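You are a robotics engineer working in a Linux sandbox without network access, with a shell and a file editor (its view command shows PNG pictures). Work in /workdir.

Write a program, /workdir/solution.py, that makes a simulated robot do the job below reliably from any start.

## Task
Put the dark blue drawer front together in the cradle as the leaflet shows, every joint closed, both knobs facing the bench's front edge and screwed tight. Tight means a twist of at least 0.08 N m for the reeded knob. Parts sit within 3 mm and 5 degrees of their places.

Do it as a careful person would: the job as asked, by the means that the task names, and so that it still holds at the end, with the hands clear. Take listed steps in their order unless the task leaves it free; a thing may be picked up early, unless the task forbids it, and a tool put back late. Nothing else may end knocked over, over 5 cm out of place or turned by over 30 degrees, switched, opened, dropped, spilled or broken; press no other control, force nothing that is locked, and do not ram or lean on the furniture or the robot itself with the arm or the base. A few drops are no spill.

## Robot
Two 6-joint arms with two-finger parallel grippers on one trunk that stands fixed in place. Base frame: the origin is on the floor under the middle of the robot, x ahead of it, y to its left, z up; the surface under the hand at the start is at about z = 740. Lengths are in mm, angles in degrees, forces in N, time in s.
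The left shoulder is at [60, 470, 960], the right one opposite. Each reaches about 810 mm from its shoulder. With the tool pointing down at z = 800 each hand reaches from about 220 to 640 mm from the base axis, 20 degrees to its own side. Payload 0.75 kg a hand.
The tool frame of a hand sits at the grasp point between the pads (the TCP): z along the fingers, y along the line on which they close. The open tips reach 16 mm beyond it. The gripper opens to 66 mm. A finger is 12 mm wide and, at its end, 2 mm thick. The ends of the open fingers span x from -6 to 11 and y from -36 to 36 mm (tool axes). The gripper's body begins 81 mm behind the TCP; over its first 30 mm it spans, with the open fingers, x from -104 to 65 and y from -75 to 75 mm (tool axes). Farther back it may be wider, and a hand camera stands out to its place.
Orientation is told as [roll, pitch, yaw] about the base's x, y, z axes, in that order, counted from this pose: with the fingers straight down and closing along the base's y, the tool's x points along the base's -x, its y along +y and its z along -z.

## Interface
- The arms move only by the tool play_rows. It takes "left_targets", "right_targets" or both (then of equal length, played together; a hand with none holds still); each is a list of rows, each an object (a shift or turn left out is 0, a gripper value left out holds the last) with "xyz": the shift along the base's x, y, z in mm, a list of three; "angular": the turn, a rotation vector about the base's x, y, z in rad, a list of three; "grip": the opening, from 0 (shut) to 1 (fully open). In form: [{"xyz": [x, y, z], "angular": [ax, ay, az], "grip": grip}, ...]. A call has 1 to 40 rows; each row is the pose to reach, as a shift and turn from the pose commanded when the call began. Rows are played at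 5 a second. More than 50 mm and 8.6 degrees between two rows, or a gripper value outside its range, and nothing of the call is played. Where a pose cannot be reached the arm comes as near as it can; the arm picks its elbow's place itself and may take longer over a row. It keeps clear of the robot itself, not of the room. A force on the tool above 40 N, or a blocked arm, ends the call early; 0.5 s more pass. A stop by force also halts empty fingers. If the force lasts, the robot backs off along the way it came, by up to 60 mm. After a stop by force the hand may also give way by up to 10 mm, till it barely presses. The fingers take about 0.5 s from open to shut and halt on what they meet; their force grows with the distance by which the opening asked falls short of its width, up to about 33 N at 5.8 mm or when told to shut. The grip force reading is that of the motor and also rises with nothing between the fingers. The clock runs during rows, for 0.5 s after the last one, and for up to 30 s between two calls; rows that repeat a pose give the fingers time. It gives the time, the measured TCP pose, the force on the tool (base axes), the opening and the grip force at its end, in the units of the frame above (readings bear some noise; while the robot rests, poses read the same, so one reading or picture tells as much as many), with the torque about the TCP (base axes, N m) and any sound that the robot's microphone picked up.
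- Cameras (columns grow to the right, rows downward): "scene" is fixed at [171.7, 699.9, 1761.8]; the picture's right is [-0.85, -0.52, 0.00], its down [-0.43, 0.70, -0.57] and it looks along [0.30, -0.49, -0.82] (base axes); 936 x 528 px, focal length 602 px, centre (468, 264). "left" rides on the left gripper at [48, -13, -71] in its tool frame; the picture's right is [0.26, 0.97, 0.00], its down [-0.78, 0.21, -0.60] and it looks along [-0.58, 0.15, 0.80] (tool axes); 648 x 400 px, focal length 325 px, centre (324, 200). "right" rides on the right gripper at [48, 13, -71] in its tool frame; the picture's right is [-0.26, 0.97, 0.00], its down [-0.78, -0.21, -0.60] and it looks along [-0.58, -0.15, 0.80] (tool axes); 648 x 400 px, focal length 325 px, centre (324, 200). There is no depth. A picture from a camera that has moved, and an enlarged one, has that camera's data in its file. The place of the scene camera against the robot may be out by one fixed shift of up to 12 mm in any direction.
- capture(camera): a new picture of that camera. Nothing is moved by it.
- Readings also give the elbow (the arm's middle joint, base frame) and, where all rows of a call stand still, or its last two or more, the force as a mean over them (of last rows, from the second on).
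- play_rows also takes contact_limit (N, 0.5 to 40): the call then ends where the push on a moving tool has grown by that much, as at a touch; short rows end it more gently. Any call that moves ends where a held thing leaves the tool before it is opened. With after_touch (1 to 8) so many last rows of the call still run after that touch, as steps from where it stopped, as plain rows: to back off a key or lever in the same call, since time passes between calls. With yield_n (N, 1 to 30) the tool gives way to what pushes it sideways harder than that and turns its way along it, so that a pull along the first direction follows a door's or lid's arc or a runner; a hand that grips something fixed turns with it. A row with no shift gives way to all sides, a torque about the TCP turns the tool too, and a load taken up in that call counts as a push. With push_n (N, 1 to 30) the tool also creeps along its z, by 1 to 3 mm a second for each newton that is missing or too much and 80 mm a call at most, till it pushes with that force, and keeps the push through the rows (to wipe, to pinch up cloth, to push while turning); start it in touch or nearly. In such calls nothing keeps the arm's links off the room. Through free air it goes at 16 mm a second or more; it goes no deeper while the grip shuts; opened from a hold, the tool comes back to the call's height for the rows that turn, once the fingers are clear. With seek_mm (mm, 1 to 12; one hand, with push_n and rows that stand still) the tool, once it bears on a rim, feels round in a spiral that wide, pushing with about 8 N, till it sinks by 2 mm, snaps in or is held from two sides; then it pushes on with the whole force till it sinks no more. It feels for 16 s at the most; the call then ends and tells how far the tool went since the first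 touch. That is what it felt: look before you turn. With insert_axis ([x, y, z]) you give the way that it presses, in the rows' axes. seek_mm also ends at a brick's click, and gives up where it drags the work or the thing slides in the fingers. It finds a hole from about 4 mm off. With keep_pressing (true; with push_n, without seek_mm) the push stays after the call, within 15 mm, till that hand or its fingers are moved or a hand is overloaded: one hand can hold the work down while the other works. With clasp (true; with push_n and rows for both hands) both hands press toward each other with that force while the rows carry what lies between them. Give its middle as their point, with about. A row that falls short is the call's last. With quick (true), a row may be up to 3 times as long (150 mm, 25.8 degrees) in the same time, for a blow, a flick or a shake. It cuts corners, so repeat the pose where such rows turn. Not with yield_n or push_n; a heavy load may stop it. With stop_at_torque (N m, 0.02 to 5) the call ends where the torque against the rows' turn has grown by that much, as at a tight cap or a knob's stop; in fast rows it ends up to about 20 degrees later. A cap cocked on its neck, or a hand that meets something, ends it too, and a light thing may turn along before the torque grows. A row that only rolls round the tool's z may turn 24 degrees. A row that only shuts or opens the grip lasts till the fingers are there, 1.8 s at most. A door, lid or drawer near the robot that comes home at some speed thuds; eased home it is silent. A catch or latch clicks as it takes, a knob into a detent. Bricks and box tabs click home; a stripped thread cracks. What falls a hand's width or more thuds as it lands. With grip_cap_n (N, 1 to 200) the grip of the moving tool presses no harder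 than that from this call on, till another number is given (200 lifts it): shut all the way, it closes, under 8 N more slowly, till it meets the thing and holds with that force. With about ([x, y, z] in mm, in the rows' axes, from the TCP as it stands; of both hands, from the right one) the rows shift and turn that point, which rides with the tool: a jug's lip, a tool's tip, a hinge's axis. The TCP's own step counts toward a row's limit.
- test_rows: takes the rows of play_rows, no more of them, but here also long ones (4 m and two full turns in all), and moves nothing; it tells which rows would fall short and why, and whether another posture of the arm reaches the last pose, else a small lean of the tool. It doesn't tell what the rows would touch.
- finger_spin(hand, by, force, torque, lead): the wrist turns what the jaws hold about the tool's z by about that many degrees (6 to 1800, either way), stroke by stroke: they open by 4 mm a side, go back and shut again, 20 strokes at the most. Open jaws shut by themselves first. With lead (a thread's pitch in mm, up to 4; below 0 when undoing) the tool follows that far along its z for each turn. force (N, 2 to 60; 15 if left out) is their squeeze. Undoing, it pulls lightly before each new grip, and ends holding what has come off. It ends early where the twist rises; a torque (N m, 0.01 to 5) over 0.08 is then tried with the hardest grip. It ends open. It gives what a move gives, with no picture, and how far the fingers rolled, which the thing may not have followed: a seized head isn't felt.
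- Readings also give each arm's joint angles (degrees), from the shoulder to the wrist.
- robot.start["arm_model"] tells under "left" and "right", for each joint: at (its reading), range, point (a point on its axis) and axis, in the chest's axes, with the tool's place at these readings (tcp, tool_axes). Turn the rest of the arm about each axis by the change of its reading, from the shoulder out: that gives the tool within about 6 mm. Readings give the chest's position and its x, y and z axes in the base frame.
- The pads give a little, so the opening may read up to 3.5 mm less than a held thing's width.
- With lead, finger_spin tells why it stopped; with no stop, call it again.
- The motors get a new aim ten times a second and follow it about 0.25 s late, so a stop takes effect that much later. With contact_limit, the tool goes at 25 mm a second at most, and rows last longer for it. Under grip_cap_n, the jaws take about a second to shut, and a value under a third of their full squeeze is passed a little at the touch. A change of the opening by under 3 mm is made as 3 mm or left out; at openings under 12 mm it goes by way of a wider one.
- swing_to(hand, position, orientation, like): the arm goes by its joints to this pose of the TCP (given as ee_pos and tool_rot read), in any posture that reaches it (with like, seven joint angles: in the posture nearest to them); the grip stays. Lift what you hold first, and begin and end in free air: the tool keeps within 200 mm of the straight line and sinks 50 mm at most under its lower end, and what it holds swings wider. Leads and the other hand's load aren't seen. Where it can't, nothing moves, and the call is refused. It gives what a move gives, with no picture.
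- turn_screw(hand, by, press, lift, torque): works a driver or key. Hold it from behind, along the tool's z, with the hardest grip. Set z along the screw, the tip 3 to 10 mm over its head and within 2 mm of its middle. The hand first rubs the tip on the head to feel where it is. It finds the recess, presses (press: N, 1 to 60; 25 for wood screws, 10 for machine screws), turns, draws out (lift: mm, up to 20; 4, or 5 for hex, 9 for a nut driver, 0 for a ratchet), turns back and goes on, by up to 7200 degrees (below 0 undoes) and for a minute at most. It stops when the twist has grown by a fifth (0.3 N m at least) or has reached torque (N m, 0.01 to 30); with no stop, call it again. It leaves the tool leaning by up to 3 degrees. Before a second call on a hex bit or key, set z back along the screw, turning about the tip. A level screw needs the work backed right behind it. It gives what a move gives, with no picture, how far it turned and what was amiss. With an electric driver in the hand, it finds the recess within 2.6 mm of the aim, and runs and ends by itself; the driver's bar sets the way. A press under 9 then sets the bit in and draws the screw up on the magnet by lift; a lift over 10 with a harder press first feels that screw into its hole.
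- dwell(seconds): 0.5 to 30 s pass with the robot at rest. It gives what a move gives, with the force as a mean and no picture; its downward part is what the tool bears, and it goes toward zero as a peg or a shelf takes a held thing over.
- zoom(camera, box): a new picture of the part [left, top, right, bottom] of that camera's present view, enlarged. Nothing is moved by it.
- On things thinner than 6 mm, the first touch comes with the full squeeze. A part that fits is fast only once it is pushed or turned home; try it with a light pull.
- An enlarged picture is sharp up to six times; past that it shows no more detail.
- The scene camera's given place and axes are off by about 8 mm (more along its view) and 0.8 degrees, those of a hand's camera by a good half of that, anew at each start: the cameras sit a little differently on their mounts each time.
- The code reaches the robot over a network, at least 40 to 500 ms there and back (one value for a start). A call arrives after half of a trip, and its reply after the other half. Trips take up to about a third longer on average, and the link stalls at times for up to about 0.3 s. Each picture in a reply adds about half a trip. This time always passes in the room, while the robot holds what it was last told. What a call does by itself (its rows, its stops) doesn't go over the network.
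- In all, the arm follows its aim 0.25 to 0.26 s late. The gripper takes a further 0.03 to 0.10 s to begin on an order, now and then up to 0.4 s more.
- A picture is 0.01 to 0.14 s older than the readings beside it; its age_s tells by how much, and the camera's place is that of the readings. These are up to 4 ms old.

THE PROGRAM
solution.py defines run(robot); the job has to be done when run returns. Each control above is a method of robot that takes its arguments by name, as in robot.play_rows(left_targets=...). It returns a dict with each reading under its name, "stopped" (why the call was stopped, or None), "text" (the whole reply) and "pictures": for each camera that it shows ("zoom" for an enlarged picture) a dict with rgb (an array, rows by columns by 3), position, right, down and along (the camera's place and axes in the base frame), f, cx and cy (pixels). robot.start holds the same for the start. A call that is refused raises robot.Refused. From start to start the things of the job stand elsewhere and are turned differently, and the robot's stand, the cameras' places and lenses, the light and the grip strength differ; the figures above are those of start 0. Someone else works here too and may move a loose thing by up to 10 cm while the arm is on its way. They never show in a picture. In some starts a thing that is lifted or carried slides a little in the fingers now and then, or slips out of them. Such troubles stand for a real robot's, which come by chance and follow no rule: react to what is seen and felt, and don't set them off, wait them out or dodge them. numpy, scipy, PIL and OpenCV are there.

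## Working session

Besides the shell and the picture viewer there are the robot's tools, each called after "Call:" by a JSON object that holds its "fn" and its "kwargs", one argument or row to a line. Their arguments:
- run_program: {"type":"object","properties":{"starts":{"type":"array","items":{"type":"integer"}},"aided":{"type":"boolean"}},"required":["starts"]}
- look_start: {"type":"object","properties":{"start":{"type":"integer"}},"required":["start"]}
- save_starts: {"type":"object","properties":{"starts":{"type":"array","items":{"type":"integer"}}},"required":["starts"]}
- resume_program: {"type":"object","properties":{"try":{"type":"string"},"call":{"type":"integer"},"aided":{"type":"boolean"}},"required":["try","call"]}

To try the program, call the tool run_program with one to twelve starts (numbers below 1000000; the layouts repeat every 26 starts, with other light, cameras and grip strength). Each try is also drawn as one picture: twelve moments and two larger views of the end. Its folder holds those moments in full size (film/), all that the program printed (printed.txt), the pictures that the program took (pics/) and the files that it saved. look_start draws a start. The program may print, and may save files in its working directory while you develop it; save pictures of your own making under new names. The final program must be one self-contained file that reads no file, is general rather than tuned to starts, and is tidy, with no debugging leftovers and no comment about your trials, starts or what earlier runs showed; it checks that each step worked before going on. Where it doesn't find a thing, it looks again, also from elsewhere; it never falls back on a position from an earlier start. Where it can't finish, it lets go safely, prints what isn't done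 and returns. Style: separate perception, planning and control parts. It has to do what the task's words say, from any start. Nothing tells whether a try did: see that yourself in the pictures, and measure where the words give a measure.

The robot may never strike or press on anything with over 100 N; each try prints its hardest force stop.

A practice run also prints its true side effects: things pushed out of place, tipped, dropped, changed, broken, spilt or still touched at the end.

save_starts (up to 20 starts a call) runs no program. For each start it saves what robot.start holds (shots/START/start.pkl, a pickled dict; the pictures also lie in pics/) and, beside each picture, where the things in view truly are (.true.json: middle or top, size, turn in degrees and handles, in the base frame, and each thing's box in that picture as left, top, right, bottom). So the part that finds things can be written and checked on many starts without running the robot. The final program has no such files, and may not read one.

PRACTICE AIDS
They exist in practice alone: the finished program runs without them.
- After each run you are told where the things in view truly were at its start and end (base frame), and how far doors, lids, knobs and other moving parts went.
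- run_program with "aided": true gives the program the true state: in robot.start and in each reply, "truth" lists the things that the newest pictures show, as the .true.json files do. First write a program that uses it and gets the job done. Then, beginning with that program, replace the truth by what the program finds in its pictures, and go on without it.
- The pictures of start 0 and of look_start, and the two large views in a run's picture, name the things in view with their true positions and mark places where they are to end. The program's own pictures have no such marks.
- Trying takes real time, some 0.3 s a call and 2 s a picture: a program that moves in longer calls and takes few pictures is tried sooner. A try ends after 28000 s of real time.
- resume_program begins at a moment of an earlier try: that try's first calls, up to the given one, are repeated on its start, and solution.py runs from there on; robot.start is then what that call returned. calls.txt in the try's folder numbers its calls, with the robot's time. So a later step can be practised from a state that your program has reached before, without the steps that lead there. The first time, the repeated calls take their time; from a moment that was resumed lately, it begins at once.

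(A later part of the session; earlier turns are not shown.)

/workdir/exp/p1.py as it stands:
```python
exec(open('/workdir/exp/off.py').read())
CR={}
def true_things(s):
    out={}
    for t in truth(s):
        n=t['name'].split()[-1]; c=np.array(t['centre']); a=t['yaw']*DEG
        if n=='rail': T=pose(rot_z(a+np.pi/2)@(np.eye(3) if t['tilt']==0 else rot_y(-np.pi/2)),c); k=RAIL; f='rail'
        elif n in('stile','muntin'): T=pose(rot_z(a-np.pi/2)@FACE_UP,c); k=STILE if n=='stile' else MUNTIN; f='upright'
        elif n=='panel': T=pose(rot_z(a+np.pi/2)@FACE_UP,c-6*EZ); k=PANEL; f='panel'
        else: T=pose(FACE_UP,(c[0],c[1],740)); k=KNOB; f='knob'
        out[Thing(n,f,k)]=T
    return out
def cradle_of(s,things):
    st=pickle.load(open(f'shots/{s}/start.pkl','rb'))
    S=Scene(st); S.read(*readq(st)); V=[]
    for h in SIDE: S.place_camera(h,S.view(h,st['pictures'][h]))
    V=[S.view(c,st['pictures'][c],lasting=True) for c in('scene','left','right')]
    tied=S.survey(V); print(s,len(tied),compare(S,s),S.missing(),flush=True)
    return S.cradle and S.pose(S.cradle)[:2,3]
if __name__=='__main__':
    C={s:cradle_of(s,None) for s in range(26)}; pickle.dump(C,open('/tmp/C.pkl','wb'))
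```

```bash
cd /workdir; cat dev/h_drive.py dev/i_hands.py
```

```text
# ======================================================================================
# Control: driving the soft arms
# ======================================================================================


class Drive:
    """Turns wanted joint readings into commands. It learns the arm's sag and friction as it goes.

    Rows count from a commanded pose that the robot doesn't tell, so that is estimated too.
    """

    STIFFNESS = np.array([43, 265, 227, 10.4, 37, 10.4])
    SMALLEST_MOVE = np.array([0.03, 0.03, 0.04, 0.1, 0.08, 0.12]) * DEG

    def __init__(self, hand, q):
        self.hand, self.q, self.load = hand, q, (0.0, np.zeros(3))
        self.sag = np.array([0.23, 0.07, 0.75, 0.4]) * DEG
        self.friction = np.array([0.19, 1.0, 0.45, 0.18, 0.27, 0.21]) * DEG
        self.cov = np.diag(np.r_[np.zeros(6), np.array([0.05, 0.04, 0.4, 0.4]) * DEG, 0.15 * self.friction] ** 2)
        self.forget_aim(q)

    def forget_aim(self, q):
        """Takes the command to be the one that would leave the arm at q."""
        self.q, self.way = q, np.zeros(6)
        self.aim = self.command(q, self.way)
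        self.cov[:6, :] = self.cov[:, :6] = 0
        self.cov[:6, :6] = np.diag(np.r_[np.full(3, 2 * DEG), np.full(3, 12)] ** 2)
        self.learn(q)

    def droop(self, q):
        posture = Posture(self.hand, q)
        own = posture.weight_torques()
        return np.r_[0, self.sag, 0] * own + (posture.weight_torques(*self.load) - own) / self.STIFFNESS

    def command(self, q, way):
        return Posture(self.hand, q - self.droop(q) + self.friction * way).tool

    def commands(self, path):
        """The poses to command for a path of joint readings, pushing each joint the way it has to go."""
        poses, rest, way = [], self.q, np.zeros(6)
        for q in path:
            moves = np.abs(q - rest) > self.SMALLEST_MOVE
            way, rest = np.where(moves, np.sign(q - rest), way), np.where(moves, q, rest)
            poses.append(self.command(q, way))
        self.way = way
        return poses

    def lead(self, q, force, point):
        """How far beyond q the joints must be sent to press with a force (N) at a point."""
        return Posture(self.hand, q).twists().T @ np.r_[cross(point, force), force] / 1000 / self.STIFFNESS

    def learn(self, q):
        """Takes in where the joints came to rest in free air."""
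        aimed = joint_angles(self.hand, self.aim)
        travel, self.q = np.abs(q - self.q).max(), q
        if aimed is None:
            return
        self.cov[:6, :6] += np.diag(np.r_[np.full(3, 0.1 * DEG), np.full(3, 0.3)] ** 2) * (1 + 6 * min(travel, 0.5))
        posture = Posture(self.hand, aimed)
        errors = twists(posture.tool)
        errors[3:, 3:] = np.eye(3)
        rates = np.c_[np.linalg.lstsq(posture.twists(), errors, rcond=1e-6)[0],
                      np.diag(posture.weight_torques())[:, 1:5], -np.diag(self.way)]
        noise = np.where(self.way != 0, 0.06 * DEG, 0.7 * self.friction)
        gain = self.cov @ rates.T @ np.linalg.inv(rates @ self.cov @ rates.T + np.diag(noise ** 2))
        step = gain @ (q - aimed - self.droop(q) + self.friction * self.way)
        self.cov = self.cov - gain @ rates @ self.cov
        self.aim = pose(self.aim[:3, :3] @ rotation(step[:3]), self.aim[:3, 3] + step[3:6])
        self.sag, self.friction = self.sag + step[6:10], np.maximum(self.friction + step[10:], 0.05 * DEG)


class Arms:
    """The robot's two arms: plays paths of joint readings and keeps the latest readings."""

    ROW_SHIFT, ROW_TURN, ROW_ROLL, ROWS = 49.0, 8.4 * DEG, 23 * DEG, 40

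    def __init__(self, robot):
        self.robot = robot
        self.take(robot.start)
        self.drives = {hand: Drive(hand, self.q[hand]) for hand in SIDE}

    def take(self, reply):
        self.reply = reply
        self.q = {hand: joint_angles(hand, tool_reading(reply, hand)) for hand in SIDE}
        for hand, q in self.q.items():
            if q is None:
                self.q[hand] = np.delete(reply[hand + "_joint angles"], 2) * DEG
        self.opening = {hand: reply[hand + "_grip_width"] for hand in SIDE}
        return reply

    def follow(self, paths, openings=None, free=True, **options):
        """Plays a path for each hand named; returns why it was stopped, or None."""
        stopped = self.play({hand: self.drives[hand].commands(path) for hand, path in paths.items()},
                            openings, **options)
        if free and not stopped:
            for hand in paths:
                self.drives[hand].learn(self.q[hand])
        return stopped

    def play(self, commands, openings=None, **options):
        """Commands a list of poses for each hand named, in rows that are short enough."""
        count = max(map(len, commands.values()))
        steps = [{hand: self.drives[hand].aim for hand in commands}]
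        for k in range(count):
            last, step = steps[-1], {hand: poses[min(k, len(poses) - 1)] for hand, poses in commands.items()}
            size = max(np.max(np.divide(gap(last[hand], step[hand]), (self.ROW_SHIFT, self.ROW_TURN)))
                       for hand in step)
            pieces = int(size) + 1
            steps += [{hand: blend(last[hand], step[hand], n / pieces) for hand in step}
                      for n in range(1, pieces + 1)]
        for first in range(1, len(steps), self.ROWS):
            chunk = steps[first:first + self.ROWS]
            rows = {hand + "_targets": [self._row(hand, step[hand], (openings or {}).get(hand)) for step in chunk]
                    for hand in commands}
            stopped = self.take(self.robot.play_rows(**rows, **options))["stopped"]
            for hand in commands:
                self.drives[hand].aim = chunk[-1][hand]
                if stopped:
                    self.drives[hand].forget_aim(self.q[hand])
            if stopped:
                return stopped
        return None

    def twist(self, hand, moves, squeeze):
        """Makes some moves, each an opening and then an angle of the last joint; returns the torque at the end."""
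        drive, rows, rolled = self.drives[hand], [], 0.0
        start = joint_angles(hand, drive.aim)[5]
        for opening, angle in moves:
            goal = SIDE[hand] * (angle - start)
            rows += [{"angular": (roll * drive.aim[:3, 2]).tolist(), "grip": opening / FULL_OPENING}
                     for roll in np.linspace(rolled, goal, int(abs(goal - rolled) / self.ROW_ROLL) + 2)]
            rolled = goal
        reply = self.take(self.robot.play_rows(**{hand + "_targets": rows}, grip_cap_n=squeeze))
        drive.aim, drive.q = drive.aim @ pose(rot_z(rolled)), self.q[hand]
        if reply["stopped"]:
            drive.forget_aim(self.q[hand])
        return -np.dot(reply[hand + "_wrist_torque"], drive.aim[:3, 2])

    def _row(self, hand, target, opening):
        aim = self.drives[hand].aim
        row = {"xyz": (target[:3, 3] - aim[:3, 3]).tolist(),
               "angular": rotation_vector(target[:3, :3] @ aim[:3, :3].T).tolist()}
        if opening is not None:
            row["grip"] = float(np.clip(opening / FULL_OPENING, 0, 1))
        return row


# ======================================================================================
# Control: moving and looking
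# ======================================================================================


class Setback(Exception):
    """Something didn't go as planned."""


class Lost(Setback):
    """A part isn't where it was taken to be."""

    def __init__(self, thing):
        super().__init__(f"the {thing.family} isn't where it should be")
        self.thing = thing


def joint_path(start, waypoints, stride):
    """Joint angles for rows that pass some waypoints, with about `stride` mm between them."""
    path = []
    for end in waypoints:
        count = int(np.linalg.norm((end - start) * Workspace.LEVERS) / stride) + 1
        path += [start + (end - start) * k / count for k in range(1, count + 1)] + [end]
        start = end
    return path


class Hands:
    """Moves the arms through the scene and keeps the scene up to date."""

    def __init__(self, robot):
        self.robot, self.arms, self.scene = robot, Arms(robot), Scene(robot.start)
        self.lenses = {camera: Picture(raw) for camera, raw in robot.start["pictures"].items()}
        self.back = self.bare = None
        self.middle = np.mean([tool_reading(robot.start, hand)[1, 3] for hand in SIDE])
        self.sync()

    def sync(self):
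        self.scene.read(self.arms.q, self.arms.opening)
        for hand, drive in self.arms.drives.items():
            drive.load = self.scene.load(hand)

    def arm(self, hand):
        """The arm as it truly stands."""
        scene, thing = self.scene, self.scene.held(hand)
        tool, values = scene.tools[hand], scene.belief.values
        cargo = (thing.kind, values[thing.name]) if thing else ()
        return Arm(hand, tool.q + tool.slack(values, tool.torques), values[hand][10:], scene.opening[hand], *cargo)

    def space(self):
        things = {thing: self.scene.pose(thing) for thing in self.scene.things if not thing.holder}
        back = np.full(len(Workspace.YS), 520.0) if self.back is None else self.back
        return Workspace(things, [self.arm(hand) for hand in SIDE], back, self.middle)

    def grips(self, hand):
        """Whether the fingers' opening bears out that the hand holds something."""
        thing = self.scene.held(hand)
        return bool(thing) and self.scene.opening[hand] > max(thing.grasp.width - 5, 1.2)

    # Moves

    def follow(self, paths, opening=None, **options):
        """Plays paths of joint readings; a stop is a setback."""
        stopped = self.arms.follow(paths, dict.fromkeys(paths, opening), **options)
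        self.sync()
        for hand in paths:
            if self.scene.held(hand) and not self.grips(hand):
                raise Lost(self.scene.held(hand))
        if stopped:
            raise Setback(f"the arm was stopped: {stopped}")

    def travel(self, goal, opening=None):
        """Takes an arm through free air to a posture, with the other one out of its way."""
        hand = goal.hand
        for clear_way in (False, True):
            arm, space = self.arm(hand), self.space()
            arm = arm.holding(max(arm.opening, opening or 0), arm.kind, arm.hold)
            spare = np.minimum(space.with_arms().clearance(arm.at(goal.q)), IN_TRANSIT)
            route = space.route(arm, goal.q) if clear_way or (space.clearance(arm.at(goal.q)) >= spare).all() else None
            if route:
                slack = arm.q - self.arms.q[hand]
                return self.follow({hand: [q - slack for q in joint_path(arm.q, route, 38 if arm.kind else 50)]}, opening)
            if clear_way or self.scene.held(other(hand)):
                break
            self.park(other(hand))
        raise Setback(f"there is no way for the {hand} arm")

    def park(self, hand):
        arm = self.arm(hand)
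        goal = arm.reaching(pose(TOOL_DOWN, (300, shoulder(hand)[1], 1030)))
        route = self.space().route(arm, goal.q)
        if not route:
            raise Setback(f"the {hand} arm can't get clear")
        self.follow({hand: [q - arm.q + self.arms.q[hand] for q in joint_path(arm.q, route, 50)]})

    def line(self, hand, tools, stride):
        """Joint readings along straight lines through some tool poses."""
        path, start = [], self.scene.tool(hand)
        for end in tools:
            distance, angle = gap(start, end)
            count = int(max(distance, 200 * angle) / stride) + 1
            path += [self.scene.readings_for(hand, blend(start, end, k / count)) for k in range(1, count + 1)]
            start = end
        if any(q is None for q in path):
            raise Setback(f"the {hand} arm can't reach")
        return path

    def glide(self, hand, *tools, stride=12, **options):
        self.follow({hand: self.line(hand, tools, stride)}, **options)

    def settle(self, hand, tool, points, tolerance, way=np.zeros(3)):
        """Brings the tool to a pose, till some points (in tool axes) are within the tolerance; along `way`, thrice that."""
        for attempt in range(5):
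            misses = apply(self.scene.tool(hand), points) - apply(tool, points)
            miss = np.linalg.norm(misses - np.outer(misses @ way, way) * 2 / 3, axis=1).max()
            if miss < tolerance * (1 + 0.2 * attempt):
                return
            self.glide(hand, tool)

    def press(self, hand, tool, force, stride=6):
        """Goes toward a pose in touch with something, and presses there with a force."""
        path = self.line(hand, [tool], stride)
        lead = self.arms.drives[hand].lead(path[-1], force, tool[:3, 3])
        self.follow({hand: path + [path[-1] + lead]}, free=False)

    def ease(self, hand):
        """Takes the push off the arm where it stands."""
        self.arms.drives[hand].q = self.arms.q[hand]
        self.follow({hand: [self.arms.q[hand]]}, free=False)

    def grip(self, hand, opening):
        self.arms.play({hand: [self.arms.drives[hand].aim] * 2}, {hand: opening})
        self.sync()

    # Looks

    def view(self, camera, focus=None, lasting=False):
        """A new view; it is enlarged to the points in focus if they are small in it."""
        if focus is not None:
            lens = self.lenses[camera]
            pixels, depth = lens.pixels(self.scene.belief.pose(self.scene.camera(camera)), focus)
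            size = lens.size * max((np.ptp(pixels, axis=0) + 90 * lens.f / abs(depth.mean())) / lens.size).clip(0.2, 1)
            corner = np.clip((pixels.min(0) + pixels.max(0) - size) / 2, 0, lens.size - size)
            if size[0] < 0.75 * lens.size[0]:
                raw = self.robot.zoom(camera=camera, box=np.r_[corner, corner + size].astype(int).tolist())
                return self.scene.view(camera, raw["pictures"]["zoom"], True, lasting)
        return self.scene.view(camera, self.robot.capture(camera=camera)["pictures"][camera], False, lasting)

    def expect(self, views, thing):
        """Takes in some views, which must show a thing about where it is taken to be."""
        if self.scene.track(views, [thing]):
            raise Lost(thing)

    def hidden_share(self, arm, eye, points):
        """The share of some points that a camera on this arm, in another posture, wouldn't see."""
        scene = self.scene
        tools = {**scene.tools, arm.hand: ToolFrame(arm.hand, arm.hand + " play",
                                                    arm.q - self.arm(arm.hand).q + self.arms.q[arm.hand], 0)}
        placed = [(scene.belief.pose(frame), shape) for frame, shape in scene.bodies() + scene.robot_bodies(tools)]
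        depth = first_hits(eye, points - eye, placed)[0]
        camera = arm.tool @ scene.belief.values[arm.hand + " camera"]
        lens = self.lenses[arm.hand]
        pixels, ahead = lens.pixels(camera, points)
        return np.mean((depth < 1 - 6 / np.linalg.norm(points - eye, axis=1)) | ~lens.shows(pixels, 10) | (ahead < 0))

    def viewpoint(self, hand, points, avoid=(), **wishes):
        space = self.space()
        return viewpoint(space.with_arms(*space.arms, *avoid), self.arm(hand), self.scene.belief.values[hand + " camera"],
                         points, lambda arm, eye: self.hidden_share(arm, eye, points), **wishes)

    def survey(self):
        """Looks over the whole bench with all three cameras, till everything is found."""
        scene, views = self.scene, []
        for attempt, stops in enumerate((((330, 470), (330, 300), (330, 150)), ((280, 220), (400, 400)),
                                         ((420, 170), (280, 520)))):
            for x, y in stops:
                tools = {hand: pose(rot_z(0.3 * attempt * s) @ rot_y(12 * DEG) @ TOOL_DOWN, (x, self.middle - s * y, 1030))
                         for hand, s in SIDE.items()}
                goals = {hand: goal for hand, tool in tools.items() if (goal := self.arm(hand).reaching(tool))}
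                if scene.things:
                    for goal in goals.values():
                        self.travel(goal, None if scene.held(goal.hand) else FULL_OPENING)
                else:
                    self.follow({hand: joint_path(self.arms.q[hand], [goal.q], 50) for hand, goal in goals.items()})
                views += [self.view(camera, lasting=True) for camera in ["scene"] * (y != 300) + list(SIDE)]
            tied = scene.survey(views)
            if not scene.missing():
                break
        for view, thing in itertools.product(tied, scene.loose("rail") + scene.loose("upright")):
            if not thing.identified:
                scene.read_grooves(view, thing)
        bench = scene.bench_map(tied)
        self.bare = bench.bare()
        scene.forget_views()
        if scene.missing():
            raise Setback("not found: " + ", ".join(scene.missing()))
        if self.back is None:
            self.middle = scene.pose(scene.cradle)[1, 3]
            self.back = free_depth(self.space().things, bench.leaflet(self.middle))

    def is_bare(self, points):
        """Whether the bench under some points was seen to be empty."""
        cells = ((points[:, :2] - (BenchMap.XS[0], BenchMap.YS[0])) / BenchMap.CELL).astype(int)
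        return bool((cells >= 0).all() and (cells < self.bare.shape).all() and self.bare[cells[:, 0], cells[:, 1]].all()
                    and points[:, 0].min() > BENCH_FRONT + 5)

    def identify(self):
        """Looks at the narrow faces of rails and uprights till it is known which is which and where the grooves are."""
        scene, tried = self.scene, []
        while unseen := scene.identify():
            def order(face):
                return tried.count(face), (scene.pose(face[0])[:3, :3] @ scene.narrow_face(*face)[0]) @ (1, 0, -2)

            thing, side = face = min(unseen, key=order)
            if tried.count(face) > 1:
                raise Setback(f"the groove of the {thing.family} can't be made out")
            tried.append(face)
            T, (normal, points) = scene.pose(thing), scene.narrow_face(thing, side)
            points = apply(T, points[::16, 3:12:2].reshape(-1, 3))
            hands = sorted((hand for hand in SIDE if not scene.held(hand)), key=lambda hand: SIDE[hand] * T[1, 3])
            goal = next(filter(None, (self.viewpoint(hand, points, facing=unit(T[:3, :3] @ normal + 0.5 * EZ))
                                      for hand in hands)), None)
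            if goal:
                self.travel(goal, FULL_OPENING)
                view = self.view(goal.hand)
                self.expect([view], thing)
                for part in scene.loose("rail") + scene.loose("upright"):
                    if not part.identified:
                        scene.read_grooves(view, part)
```

```bash
cd /workdir; cat dev/j_skills.py dev/k_job.py
```

```text
# ======================================================================================
# Control: taking, passing on and fitting parts
# ======================================================================================


class Fitter(Hands):
    """The skills of the job. Each checks its outcome and raises a Setback if that is wrong."""

    PADS = np.array([(0, 0, 12), (0, 0, -12), (0, 12, 0)], float)
    NUDGES = np.array([(0, 0, 0), (0, 0, 0), (2, 0, 0), (-2, 0, 0), (0, 2, 0), (0, -2, 0)], float)

    def find(self, cameras, thing, focus=None):
        """Measures where a thing is, from the cameras named; those but the first are enlarged to the focus."""
        self.expect([self.view(camera, focus if k else None) for k, camera in enumerate(cameras)], thing)

    def grasp_of(self, thing):
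        return thing.grasp.measured(self.scene.belief.values[thing.name])

    def close_on(self, hand, thing, grasp, cameras):
        """From the end of the grasp's way in: goes in by sight and shuts the fingers."""
        scene = self.scene
        self.find(cameras, thing)
        try:
            self.glide(hand, grasp.approach(scene.pose(thing))[1])
            self.find(cameras, thing)
            tool = grasp.approach(scene.pose(thing))[0]
            self.glide(hand, tool, stride=7)
            self.settle(hand, tool, self.PADS, 1.3)
            self.grip(hand, 0)
            if not grasp.width - 4.2 < scene.opening[hand] < grasp.width + 2.5:
                raise Lost(thing)
        except Setback:
            self.open_and_leave(hand, grasp, scene.pose(thing))
            raise

    def open_and_leave(self, hand, grasp, T):
        self.grip(hand, grasp.opening)
        tools = grasp.approach(T)
        start = self.scene.tool(hand)
        self.glide(hand, *(shifted(start, tool[:3, 3] - tools[0][:3, 3]) for tool in tools[1:]), stride=8)

    def pick(self, thing, option):
        hand, grasp = option.arm.hand, option.grasp
        self.travel(option.arm, grasp.opening)
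        self.close_on(hand, thing, grasp, [hand])
        self.scene.hold(hand, thing, grasp)
        self.sync()
        self.glide(hand, shifted(self.scene.tool(hand), 45 * EZ), stride=9)
        self.find([hand], thing)

    def pass_on(self, thing, meeting):
        """Hands a part to the other hand."""
        scene, giver, taker, grasp = self.scene, thing.holder, other(thing.holder), meeting.grasp
        self.travel(meeting.arm)
        self.find([giver], thing)
        goal = self.arm(taker).reaching(grasp.approach(scene.pose(thing))[2], 6 * DEG)
        if not goal:
            raise Setback("the other hand can't reach the part")
        self.travel(goal, grasp.opening)
        self.close_on(taker, thing, grasp, [taker, giver])
        given, T = self.grasp_of(thing), scene.pose(thing)
        scene.hold(taker, thing, grasp)
        self.open_and_leave(giver, given, T)
        self.find([taker, giver], thing)

    def lay_down(self, thing, option):
        scene, hand = self.scene, thing.holder
        self.travel(self.arm(hand).reaching(shifted(option.pose @ option.grasp.tool, 45 * EZ), 6 * DEG))
        for height in (8, 0):
            self.find([hand], thing)
            self.glide(hand, shifted(option.pose @ self.grasp_of(thing).tool, (height - 1) * EZ), stride=8, free=height > 0)
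        self.ease(hand)
        grasp = self.grasp_of(thing)
        scene.let_go(thing)
        self.open_and_leave(hand, grasp, scene.pose(thing))
        self.find([hand], thing)

    # Fitting a part into its slot

    def aim(self, thing, slot, turn, lift):
        """The tool's pose with the held part so far from home."""
        return self.scene.pose(slot.base.thing) @ slot.raised(lift) @ turn @ self.grasp_of(thing).tool

    def offsets(self, thing, slot, turn):
        """How far the part's leading points are from home: along the way in, and aside from it."""
        T, points = inverse(self.scene.pose(slot.base.thing)) @ self.scene.pose(thing) @ inverse(turn), slot.leading_points()
        ways = apply(T, points) - apply(slot.offset, points)
        lifts = -ways @ slot.way
        return lifts, np.linalg.norm(ways + lifts[:, None] * slot.way, axis=1), gap(T, slot.offset)[1]

    def joint_points(self, slot, lift):
        """Points that show the part's leading end and what it goes into."""
        base = self.scene.pose(slot.base.thing)
        return np.vstack([apply(base @ slot.raised(lift + more), slot.leading_points()) for more in (0, 10)])

    def watch(self, thing, slot, turn):
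        """Puts the free hand's camera where it sees the joint; returns the cameras to look with."""
        hand = thing.holder
        arm, points = self.arm(hand), self.joint_points(slot, slot.depth + 6)
        home = self.scene.pose(slot.base.thing) @ slot.offset @ turn
        tools = [self.aim(thing, slot, turn, lift) for lift in (0, slot.depth / 2, slot.depth)]
        tools += self.grasp_of(thing).approach(home)[1:]
        if slot.kind is KNOB:
            tools += [tools[0] @ pose(rot_z(roll * DEG)) for roll in range(45, 360, 45)]
        avoid = [there for tool in tools if (there := arm.reaching(tool, np.pi))]
        sight = unit(points.mean(0) - self.scene.belief.pose(self.scene.camera(hand))[:3, 3])
        goal = self.viewpoint(other(hand), points, avoid, across=sight)
        if not goal:
            self.park(other(hand))
            return [hand, "scene"]
        self.travel(goal, FULL_OPENING)
        return [hand, other(hand)]

    def line_up(self, thing, slot, turn, entry, cameras):
        """Brings the part's leading end, by sight, just short of an entry."""
        hand, lift = thing.holder, entry + 4
        for attempt in range(7):
            self.find(cameras, thing, self.joint_points(slot, entry))
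            lifts, aside, angle = self.offsets(thing, slot, turn)
            if aside.max() < 0.9 + 0.2 * attempt and angle < (1.2 + 0.25 * attempt) * DEG and lifts.max() < lift + 4:
                return
            points = apply(self.scene.belief.values[thing.name] @ inverse(turn), slot.leading_points())
            self.settle(hand, self.aim(thing, slot, turn, lift), points, 0.8, slot.way)
        raise Setback(f"the {slot.title} can't be lined up")

    def push_in(self, thing, slot, turn, until, nudge):
        """Pushes the part on, shifted by the nudge, till it is so far from home; False if it sticks before."""
        hand, force = thing.holder, 0.0
        way = self.scene.pose(slot.base.thing)[:3, :3] @ slot.way
        lift = self.offsets(thing, slot, turn)[0].mean()
        while lift > until + 2.5:
            at_entry = min(abs(lift - entry) for entry in slot.entries)
            target = max(lift - (9 if at_entry < 7 else 16), until)
            self.press(hand, shifted(self.aim(thing, slot, turn, target), nudge * (at_entry < 7)),
                       (force + 3 * (target == 0)) * way)
            before, lift = lift, self.offsets(thing, slot, turn)[0].mean()
            if before - lift < 2 and lift > until + 2.5:
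                force += 5
                if force > (5 if min(abs(lift - entry) for entry in slot.entries) < 3 else 15):
                    return False
        return True

    def bring_up(self, thing, slot, put):
        """Takes a held part to just before its slot; returns the cameras that see the joint."""
        self.travel(put.arm)
        self.find([thing.holder], thing)
        self.glide(thing.holder, self.aim(thing, slot, put.turn, slot.depth + 12))
        return self.watch(thing, slot, put.turn)

    def draw_back(self, thing, slot, turn, lift):
        """Draws a held part straight back till it is so far from home."""
        way = self.scene.pose(slot.base.thing)[:3, :3] @ slot.way * (self.offsets(thing, slot, turn)[0].min() - lift)
        self.glide(thing.holder, shifted(self.scene.tool(thing.holder), way), stride=8)

    def insert(self, thing, slot, put):
        """Takes a held part to its slot and pushes it home."""
        hand, turn = thing.holder, put.turn
        cameras = self.bring_up(thing, slot, put)
        try:
            for entry, until in zip(slot.entries, [entry + 5 for entry in slot.entries[1:]] + [0]):
                for nudge in self.NUDGES:
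                    self.line_up(thing, slot, turn, entry, cameras)
                    if self.push_in(thing, slot, turn, until, nudge):
                        break
                    self.draw_back(thing, slot, turn, entry + 5)
                else:
                    raise Setback(f"the {slot.title} won't go in")
        except Setback:
            if self.grips(hand):
                self.draw_back(thing, slot, turn, slot.depth + 25)
            raise
        self.ease(hand)
        grasp, T = self.grasp_of(thing), self.scene.pose(thing)
        self.scene.seat(thing, slot.base.thing, slot.offset)
        slot.thing = thing
        self.open_and_leave(hand, grasp, T)
        self.check_home(slot, cameras)

    def check_home(self, slot, cameras):
        self.find(cameras, slot.thing)
        lifts, aside, angle = self.offsets(slot.thing, slot, np.eye(4))
        if lifts.max() > 2 or aside.max() > 3 or angle > 4 * DEG:
            raise Setback(f"the {slot.title} isn't home")
        self.scene.belief.observe(slot.thing.frame, slot.base.thing.frame, slot.offset, spread(0.3, 0.5))

    def screw_on(self, thing, slot, put):
        """Takes a held knob to its stud and turns it tight."""
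        hand, turn, scene = thing.holder, put.turn, self.scene
        cameras = self.bring_up(thing, slot, put)
        self.line_up(thing, slot, turn, STUD, cameras)
        for target in (10, 4):
            self.press(hand, self.aim(thing, slot, turn, target), np.zeros(3))
        self.glide(hand, *(self.aim(thing, slot, pose(rot_x(roll * DEG)) @ turn, 4) for roll in (30, 60, 90)), stride=25, free=False)
        self.ease(hand)
        scene.seat(thing, slot.base.thing, slot.raised(THREAD)); self.sync()
        self.grip(hand, 40)
        def look():
            scene.sway(); scene.belief.loosen(thing.name, spread((0, 1, 1), (1, 0.3, 0.3)))
            self.find(cameras, thing, self.joint_points(slot, 4)); self.offsets(thing, slot, np.eye(4))
            say("TRUE", [(x["centre"], x["tilt"]) for x in TRUTH.get("now", []) if "knob" in x["name"] and x["centre"][2] > 800][:1], [x["centre"] for x in TRUTH.get("now", []) if "panel" in x["name"]][:2], "lean", rotation_vector(scene.pose(slot.base.thing)[:3, :3]) / DEG)
        def centre():
            T = scene.pose(thing)
            tool = pose(axes_from(scene.pose(slot.base.thing)[:3, 0], scene.tool(hand)[:3, 1]), apply(T, -28.5 * EX))
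            self.settle(hand, tool, self.PADS, 0.9)
        look(); centre()
        start, end = self.space().stroke(self.arm(hand))
        say("SCREW range", start / DEG, end / DEG)
        tight = 0
        for k in range(30):
            torque = self.arms.twist(hand, [(38, start), (0, end)], 8); self.sync()
            say("SCREW", k, "%.2f" % torque, self.arms.opening[hand], self.arms.reply[hand + "_gripper_force"], self.arms.reply[hand + "_ee_pos"], "lag %.2f" % ((end - self.arms.q[hand][5]) / DEG))
            tight = tight + 1 if torque > 0.13 else 0
            if tight == 3:
                break
            if k % 6 == 5:
                self.grip(hand, 38); look(); centre()
        self.grip(hand, 38); look(); centre()
        self.arms.twist(hand, [(38, start)], 200)
        for k in range(1, 40):
            to = start + SIDE[hand] * 1.5 * k * DEG
            torque = self.arms.twist(hand, [(0, to)], 200); self.sync()
            say("SCREW hard", k, "%.2f" % torque, "lag %.2f" % ((to - self.arms.q[hand][5]) / DEG))
            if torque > 1.2:
                break
        self.grip(hand, 38); look()
        raise NotImplementedError("knob")


# ======================================================================================
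# Control: the job
# ======================================================================================


class Job(Fitter):
    """Follows the leaflet's steps."""

    def __init__(self, robot):
        super().__init__(robot)
        self.steps = assembly()
        self.slots = [slot for step in self.steps[1:] for slot in step]
        for hand in SIDE:
            self.scene.place_camera(hand, self.scene.view(hand, robot.start["pictures"][hand]))

    def take_stock(self):
        """Makes sure that every thing's place is known, and which way round it lies."""
        while self.scene.missing() or self.scene.identify():
            if self.scene.missing():
                self.survey()
            self.identify()
        self.steps[0][0].thing = self.scene.cradle

    def planner(self, thing, slot=None):
        return Planner(self.space(), thing, slot, slot and self.scene.pose(slot.base.thing))

    def choose(self, slots):
        """The slot and the part that are easiest to do next, and how to take that part."""
        options = []
        for slot in slots:
            parts = [thing for thing in self.scene.loose() if thing.kind is slot.kind]
            for thing in parts:
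                option = self.planner(thing, slot).best_pick(self.scene.pose(thing))
                if option:
                    options.append(Option(option.cost, option.arm, option.grasp, slot=slot, thing=thing))
        if not options:
            raise Setback(f"no part for the {slots[0].title} can be taken")
        return cheapest(options)

    def move_aside(self, thing, slot=None):
        """Lays a held part down where it is out of the way, and can be taken for a slot."""
        scene, hand = self.scene, thing.holder
        space = built(self.space(), [s for s in self.slots if s.kind is not KNOB and s is not slot], scene.pose(scene.cradle))
        planner = Planner(space, thing, slot, slot and scene.pose(slot.base.thing))
        option = planner.resting_place(hand, self.grasp_of(thing), thing.attitude, self.is_bare)
        if not option:
            raise Setback(f"there is no room to lay the {thing.family} down")
        self.lay_down(thing, option)

    def make_room(self, slots):
        """Moves the parts away that lie where these slots are or that they would shut in."""
        scene = self.scene
        for thing in scene.loose():
            needed_now = thing.kind is slots[0].kind
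            if not needed_now and shut_in(self.space(), thing, slots, scene.pose(scene.cradle)):
                option = self.planner(thing).best_pick(scene.pose(thing))
                if not option:
                    raise Setback(f"a {thing.family} is in the way")
                self.pick(thing, option)
                self.move_aside(thing)

    def deliver(self, thing, slots):
        """Puts a held part into one of some slots if need be by the other hand, or else lays it down."""
        slots = [slot for slot in slots if slot.kind is thing.kind]
        for _ in range(2):
            planners = [self.planner(thing, slot) for slot in slots]
            for planner in planners:
                put = planner.put(thing.holder, self.grasp_of(thing), 4 * DEG)
                if put:
                    return (self.screw_on if thing.kind is KNOB else self.insert)(thing, planner.slot, put)
            meeting = next(filter(None, (planner.handover(thing.holder, self.grasp_of(thing)) for planner in planners)), None)
            if not meeting:
                break
            self.pass_on(thing, meeting)
        self.move_aside(thing, *slots[:1])

    def open_slots(self):
        """The empty slots of the first step that isn't done."""
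        return next(filter(None, ([slot for slot in step if not slot.thing] for step in self.steps[1:])), [])

    def advance(self):
        """Does the next piece of work."""
        slots = self.open_slots()
        for hand in SIDE:
            if self.scene.held(hand):
                return self.deliver(self.scene.held(hand), slots)
        self.take_stock()
        self.make_room(slots)
        choice = self.choose(slots)
        self.pick(choice.thing, choice)
        self.deliver(choice.thing, [choice.slot])

    def recover(self, trouble):
        """Forgets what has turned out to be wrong."""
        print(f"Setback: {trouble}")
        if isinstance(trouble, Lost) and trouble.thing in self.scene.things:
            thing, hand = trouble.thing, trouble.thing.holder
            if hand and self.grips(hand):
                return
            if not thing.placed:
                self.scene.remove(thing)
                self.sync()
```

```bash
cd /workdir; cat dev/y_debug.py dev/z_run.py; cat lg.sh br.sh; ls exp; cat exp/p2.py
```

```text
# ---- development only ----
import glob, io, pickle, re, sys, time
np.set_printoptions(precision=1, suppress=True, linewidth=220)
G = globals()
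def _registry():
    R = {}
    for k, v in G.items():
        if isinstance(v, type) and v.__module__ == G["__name__"]: R["c:" + k] = v
        elif isinstance(v, Kind): R["k:" + k] = v; R["s:" + k] = v.shape
        elif isinstance(v, Shape): R["h:" + k] = v
    for k, v in FINGERS.items(): R[f"f:{k}"] = v
    R["robot"] = G.get("ROBOT_NOW", R)
    return R
def dumps(obj):
    ids = {id(v): k for k, v in _registry().items()}
    f = io.BytesIO(); p = pickle.Pickler(f); p.persistent_id = lambda o: ids.get(id(o)); p.dump(obj); return f.getvalue()
def loads(b):
    R = _registry(); u = pickle.Unpickler(io.BytesIO(b)); u.persistent_load = R.__getitem__; return u.load()
class Counting:
    def __init__(self, robot):
        self._r, self.start, self.Refused, self.n, self.last = robot, robot.start, robot.Refused, 0, robot.start; self.time = robot.start['time']
    def __getattr__(self, name):
        def call(**kw):
            self.n += 1; self.last = r = getattr(self._r, name)(**kw); self.time = r.get('time', self.time)
            if "truth" in r:
                tt = r["truth"]; TRUTH["raw"] = tt
                if name in ("capture", "zoom"): TRUTH["now"] = (TRUTH.get("now", []) if TRUTH.get("n") == self.n - 1 else []) + [x for x in tt if "centre" in x]; TRUTH["n"] = self.n
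            if r.get("stopped") or name in ("finger_spin",) or re.search("sound|hear|crack|click|thud", r["text"]): say("  !", name, r.get("stopped"), "|", " ".join(l for l in r["text"].split("\n") if not re.match(r"(left|right|time|chest)", l))[:420])
            return r
        return call
def say(*a):
    r = G.get("ROBOT_NOW")
    if not r: return print(*a)
    with open("log.txt", "a") as f: print("[%d %.0f]" % (r.n, r.time), *a, file=f)
def overlay(rgb, E, gam=0.7):
    im = np.ascontiguousarray((255 * (rgb / 255.) ** gam).astype(np.uint8))
    for e in E:
        t = e.misfit(np.zeros_like(e.pixels), np.full(len(e.pixels), 1.5))[1] if hasattr(e, "offsets") else np.ones(len(e.pixels))
        for u, n, tt, f in zip(e.pixels, e.normal, t, e.firm):
            c = ((0, 255, 0) if f else (0, 220, 255)) if tt > 0.2 else (255, 0, 0)
            tn = np.array([n[1], -n[0]]) * 2
            cv2.line(im, tuple((16 * (u - tn)).astype(int).tolist()), tuple((16 * (u + tn)).astype(int).tolist()), c, 1, cv2.LINE_AA, 4)
    return im
def wrap(cls, name):
    def deco(f):
        old = getattr(cls, name); setattr(cls, name, lambda *a, **k: f(old, *a, **k))
    return deco
@wrap(Scene, "view")
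def _(old, self, camera, raw, *a, **k):
    v = old(self, camera, raw, *a, **k); v.picture.rgb = raw["rgb"]; v.picture.info = {k: x for k, x in raw.items() if k != "rgb"}
    v.picture.call = G["ROBOT_NOW"].n if "ROBOT_NOW" in G else 0
    return v
def draw(scene, views):
    ims = []
    for v in views:
        f = Fit(scene.belief, [v.with_bodies(scene.bodies())], [t.frame for t in scene.things]); f._sample()
        for e in f.edges: e.search(4, 9)
        im = overlay(v.picture.rgb, f.edges); ims.append(cv2.resize(im, None, fx=400 / im.shape[0], fy=400 / im.shape[0], interpolation=cv2.INTER_AREA))
    return np.hstack(ims)
def stash(tag, scene, views, extra=None):
    keep = [(v.picture.rgb, v.picture.channels) for v in views]
    for v in views: v.picture.rgb = v.picture.channels = None
    open(f"{tag}.pkl", "wb").write(dumps((scene, views, extra)))
    for v, k in zip(views, keep): v.picture.rgb, v.picture.channels = k
def describe(scene):
    return " ".join("%s%s" % (t.kind.name[:2] + t.name.split()[1], scene.pose(t)[:3, 3].round().astype(int)) for t in scene.things)
SUP = []
@wrap(Scene, "fit")
def _(old, self, views, things, *a):
    f = old(self, views, things, *a); c = sum(f.counts.values(), np.zeros(2)); SUP.append("%d/%d" % tuple(c)); return f
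TRUTH = {}
def errs(scene, watched):
    tr = TRUTH.get("now")
    if not tr: return ""
    def err(t):
        c = apply(scene.pose(t), (t.kind.probes.min(0) + t.kind.probes.max(0)) / 2)
        m = min(tr, key=lambda x: np.linalg.norm(np.array(x["centre"]) - c)); return c - m["centre"]
    ref = [t for t in scene.things if t.placed and t.kind is RAIL][:1]
    return "ERR " + " ".join(str(err(t) - (err(ref[0]) if ref and t is not ref[0] else 0)) for t in watched)
@wrap(Scene, "track")
def _(old, self, views, watched):
    if "ROBOT_NOW" not in G: return old(self, views, watched)
    n = G["ROBOT_NOW"].n; stash(f"look{n:04d}", self, views, watched); before = {t: self.pose(t) for t in self.things}; held = {t: self.belief.values[t.name] for t in watched}
    SUP.clear(); r = old(self, views, watched)
    cv2.imwrite(f"look{n:04d}.jpg", draw(self, views)[..., ::-1])
    gone = [t.name for t in before if t not in self.things]
    say("    look", " ".join("%s d%.1f/%.1f" % (t.name, gap(held[t], self.belief.values[t.name])[0], gap(held[t], self.belief.values[t.name])[1] / DEG) for t in watched), " ".join(SUP), "LOST" * bool(r), "GONE %s" % gone if gone else "", errs(self, watched))
    return r
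@wrap(Scene, "survey")
def _(old, self, views):
    if "ROBOT_NOW" not in G: return old(self, views)
    n = G["ROBOT_NOW"].n; stash(f"survey{n:04d}", self, views); t0 = time.process_time()
    r = old(self, views); say("survey tied", len(r), "of", len(views), describe(self), self.missing(), "%.0fs" % (time.process_time() - t0))
    return r
def checkpoint(job):
    r = G["ROBOT_NOW"]
    if "time" not in r.last: r.dwell(seconds=0.5)
    say("checkpoint"); open("state%04d_t%.2f.pkl" % (r.n, r.last["time"]), "wb").write(dumps(job))
def restore(robot):
    """The job as it was saved at the moment that this run resumes."""
    G["ROBOT_NOW"] = r = Counting(robot)
    if robot.start["time"] > 0:
        start = os.getcwd().split("start")[-1].split("_")[0]
        f = sorted(glob.glob("/workdir/runs/*start%s*/state*_t%.2f.pkl" % (start, robot.start["time"])))[-1]
        r.n = int(f.split("state")[-1][:4]); print("resumed", f)
        return r, loads(open(f, "rb").read())
    return r, None
def gd(g): return 'w%d at%s z%s x%s'%(g.width,g.tool[:3,3].round(),g.tool[:3,2].round(1),g.tool[:3,0].round(1))
@wrap(Fitter,"pick")
def _(old,self,thing,o):
    say("PICK",thing.name,o.arm.hand,gd(o.grasp),"cost %.1f"%o.cost,"q",(o.arm.q/DEG).round(),getattr(o,'slot',None) and o.slot.title); old(self,thing,o); say("  held",gd(self.grasp_of(thing)),"width",self.scene.opening[o.arm.hand])
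@wrap(Fitter,"pass_on")
def _(old,self,thing,o):
    say("PASS",thing.name,gd(o.grasp),"cost %.1f"%o.cost,o.pose[:3,3]); old(self,thing,o); say("  held",gd(self.grasp_of(thing)),"width",self.scene.opening[thing.holder])
@wrap(Fitter,"lay_down")
def _(old,self,thing,o):
    say("LAY",thing.name,o.pose[:3,3],"cost %.1f"%o.cost); old(self,thing,o)
@wrap(Fitter,"bring_up")
def _(old,self,thing,slot,o):
    say("INSERT",slot.title,thing.holder,"cost %.1f"%o.cost,"q",(o.arm.q/DEG).round()); return old(self,thing,slot,o)
@wrap(Fitter,"offsets")
def _(old,self,thing,slot,turn):
    r=old(self,thing,slot,turn); T=inverse(self.scene.pose(slot.base.thing))@self.scene.pose(thing)@inverse(turn)
    say("    lift %.1f..%.1f aside %.1f"%(r[0].min(),r[0].max(),r[1].max()),(T[:3,3]-slot.offset[:3,3]),"rot",rotation_vector(T[:3,:3]@slot.offset[:3,:3].T)/DEG,"F",np.array(self.arms.reply[thing.holder+"_ft_force"]).round() if thing.holder else ""); return r
def run(robot):
    import traceback
    robot,job=restore(robot)
    try:
        job=job or Job(robot); setbacks=0
        while job.open_slots() and setbacks<3:
            if job.scene.things: checkpoint(job)
            try: job.advance()
            except (Setback, robot.Refused) as trouble:
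                setbacks+=1; say("SETBACK",trouble,[f.name for f in traceback.extract_tb(trouble.__traceback__) if f.name not in ("<lambda>","_")][1:]); job.recover(trouble)
        checkpoint(job)
    except Exception:
        say(traceback.format_exc()[-900:]); print(traceback.format_exc().strip().split("\n")[-1]); checkpoint(job)
#!/bin/bash
# lg.sh dir [pattern]: the log without tracebacks
grep -v '^ \|^$\|^<' /workdir/runs/$1/log.txt | grep -v checkpoint | cut -c1-${W:-170}
#!/bin/bash
# br.sh NNN: brief logs of a batch
for d in /workdir/runs/$1_start*; do echo "== $(basename $d)"; grep -v '^ \|^$\|^<' $d/log.txt | grep 'SETBACK\|PICK\|PASS\|LAY\|INSERT\|!\|GONE\|survey\|SCREW' | sed -E 's/ at\[.*\] cost/ c/; s/ q \[[^]]*\]//; s/(survey tied . of .).*(\[[^]]*\] [0-9]+s)/\1 \2/' | cut -c1-${W:-200}; done
an1.py
common.py
e1.py
e2.py
e3.py
ed.py
finger.pkl
fitfinger.py
fitshape.py
hid.py
hid2.py
hull.py
k1.py
kp.py
kp2.py
kp3.py
l1.py
off.py
p1.py
p2.py
p3.py
r1.py
s1.py
s2.py
shapefit.py
shapes0.py
t1.py
t2.py
t3.py
t4.py
t5.py
x1.py
x2.py
__name__='x'
exec(open('/workdir/exp/p1.py').read())
C=pickle.load(open('/tmp/C.pkl','rb')); C.update({1:(472,90),2:(472,-10),10:(472,-10),12:(472,-10),23:(472,-10),16:(472,90)})
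def desc(g): 
    z=g.tool[:3,2]; return 'w%d l%d'%(g.width,round(np.degrees(np.arccos(np.clip(z@g.into,-1,1)))))
for s in map(int,sys.argv[1:]):
    t0=time.time()
    th=true_things(s); c=np.array(C[s]); c=np.round((c-(22,40))/50)*50+(22,40)
    cr=Thing('cradle','cradle',CRADLE); th[cr]=pose(None,(*c,740))
    arms=[Arm(h,joint_angles(h,pose(TOOL_DOWN,(280,-SIDE[h]*470,1020))),np.zeros(3),66) for h in SIDE]
    W=Workspace(th,arms,free_depth(th),c[1]); steps=assembly(); steps[0][0].thing=cr; done={cr}; o=[]
    for t,T in th.items():
        if t.kind is PANEL and np.all(np.abs(T[:2,3]-c)<(80,200)):
            P=Planner(W,t); pk=P.best_pick(T); r=pk and P.resting_place(pk.arm.hand,pk.grasp,T[:3,:3],lambda p:p[:,0].min()>280)
            o.append('clear %s'%(r and r.pose[:2,3].round())); W=W.with_thing(t,r.pose) if r else W.with_thing(t)
    for step in steps[1:]:
        for slot in step:
            base=W.things[slot.base.thing]; cand=[t for t in W.things if t not in done and t.kind is slot.kind]
            if slot.kind is RAIL: cand.sort(key=lambda t:-W.things[t][2,2]); cand=cand[:1]
            res=[(Planner(W,t,slot,base),t) for t in cand]
            res=[(P.best_pick(W.things[t]),P,t) for P,t in res]
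            def rank(r): return 99 if not r[0] else r[0].cost+(0 if (r[0].arm.hand,r[0].grasp) in r[1].puts or r[0].cost>1.5 else 20)
            pk,P,t=min(res,key=rank); T=W.things[t]
            if not pk: o.append(slot.title+' NOPICK')
            else:
                h=pk.arm.hand
                if (h,pk.grasp) in P.puts: o.append('%s D%s %s %.1f'%(slot.title[:9],h[0],desc(pk.grasp),pk.cost))
                else:
                    m=P.handover(h,pk.grasp)
                    if m: o.append('%s H%s %s>%s %.1f'%(slot.title[:9],h[0],desc(pk.grasp),desc(m.grasp),pk.cost))
                    else:
                        r=P.resting_place(h,pk.grasp,T[:3,:3],lambda p:p[:,0].min()>280)
                        o.append('%s R%s %s %s puts%d'%(slot.title[:9],h[0],desc(pk.grasp),r and (r.pose[:2,3].round(),round(r.cost,1)),len(P.puts)))
            slot.thing=t; done.add(t); W=W.with_thing(t,base@slot.offset)
    print(s,c,'%.0fs'%(time.time()-t0),' | '.join(o),flush=True)
```

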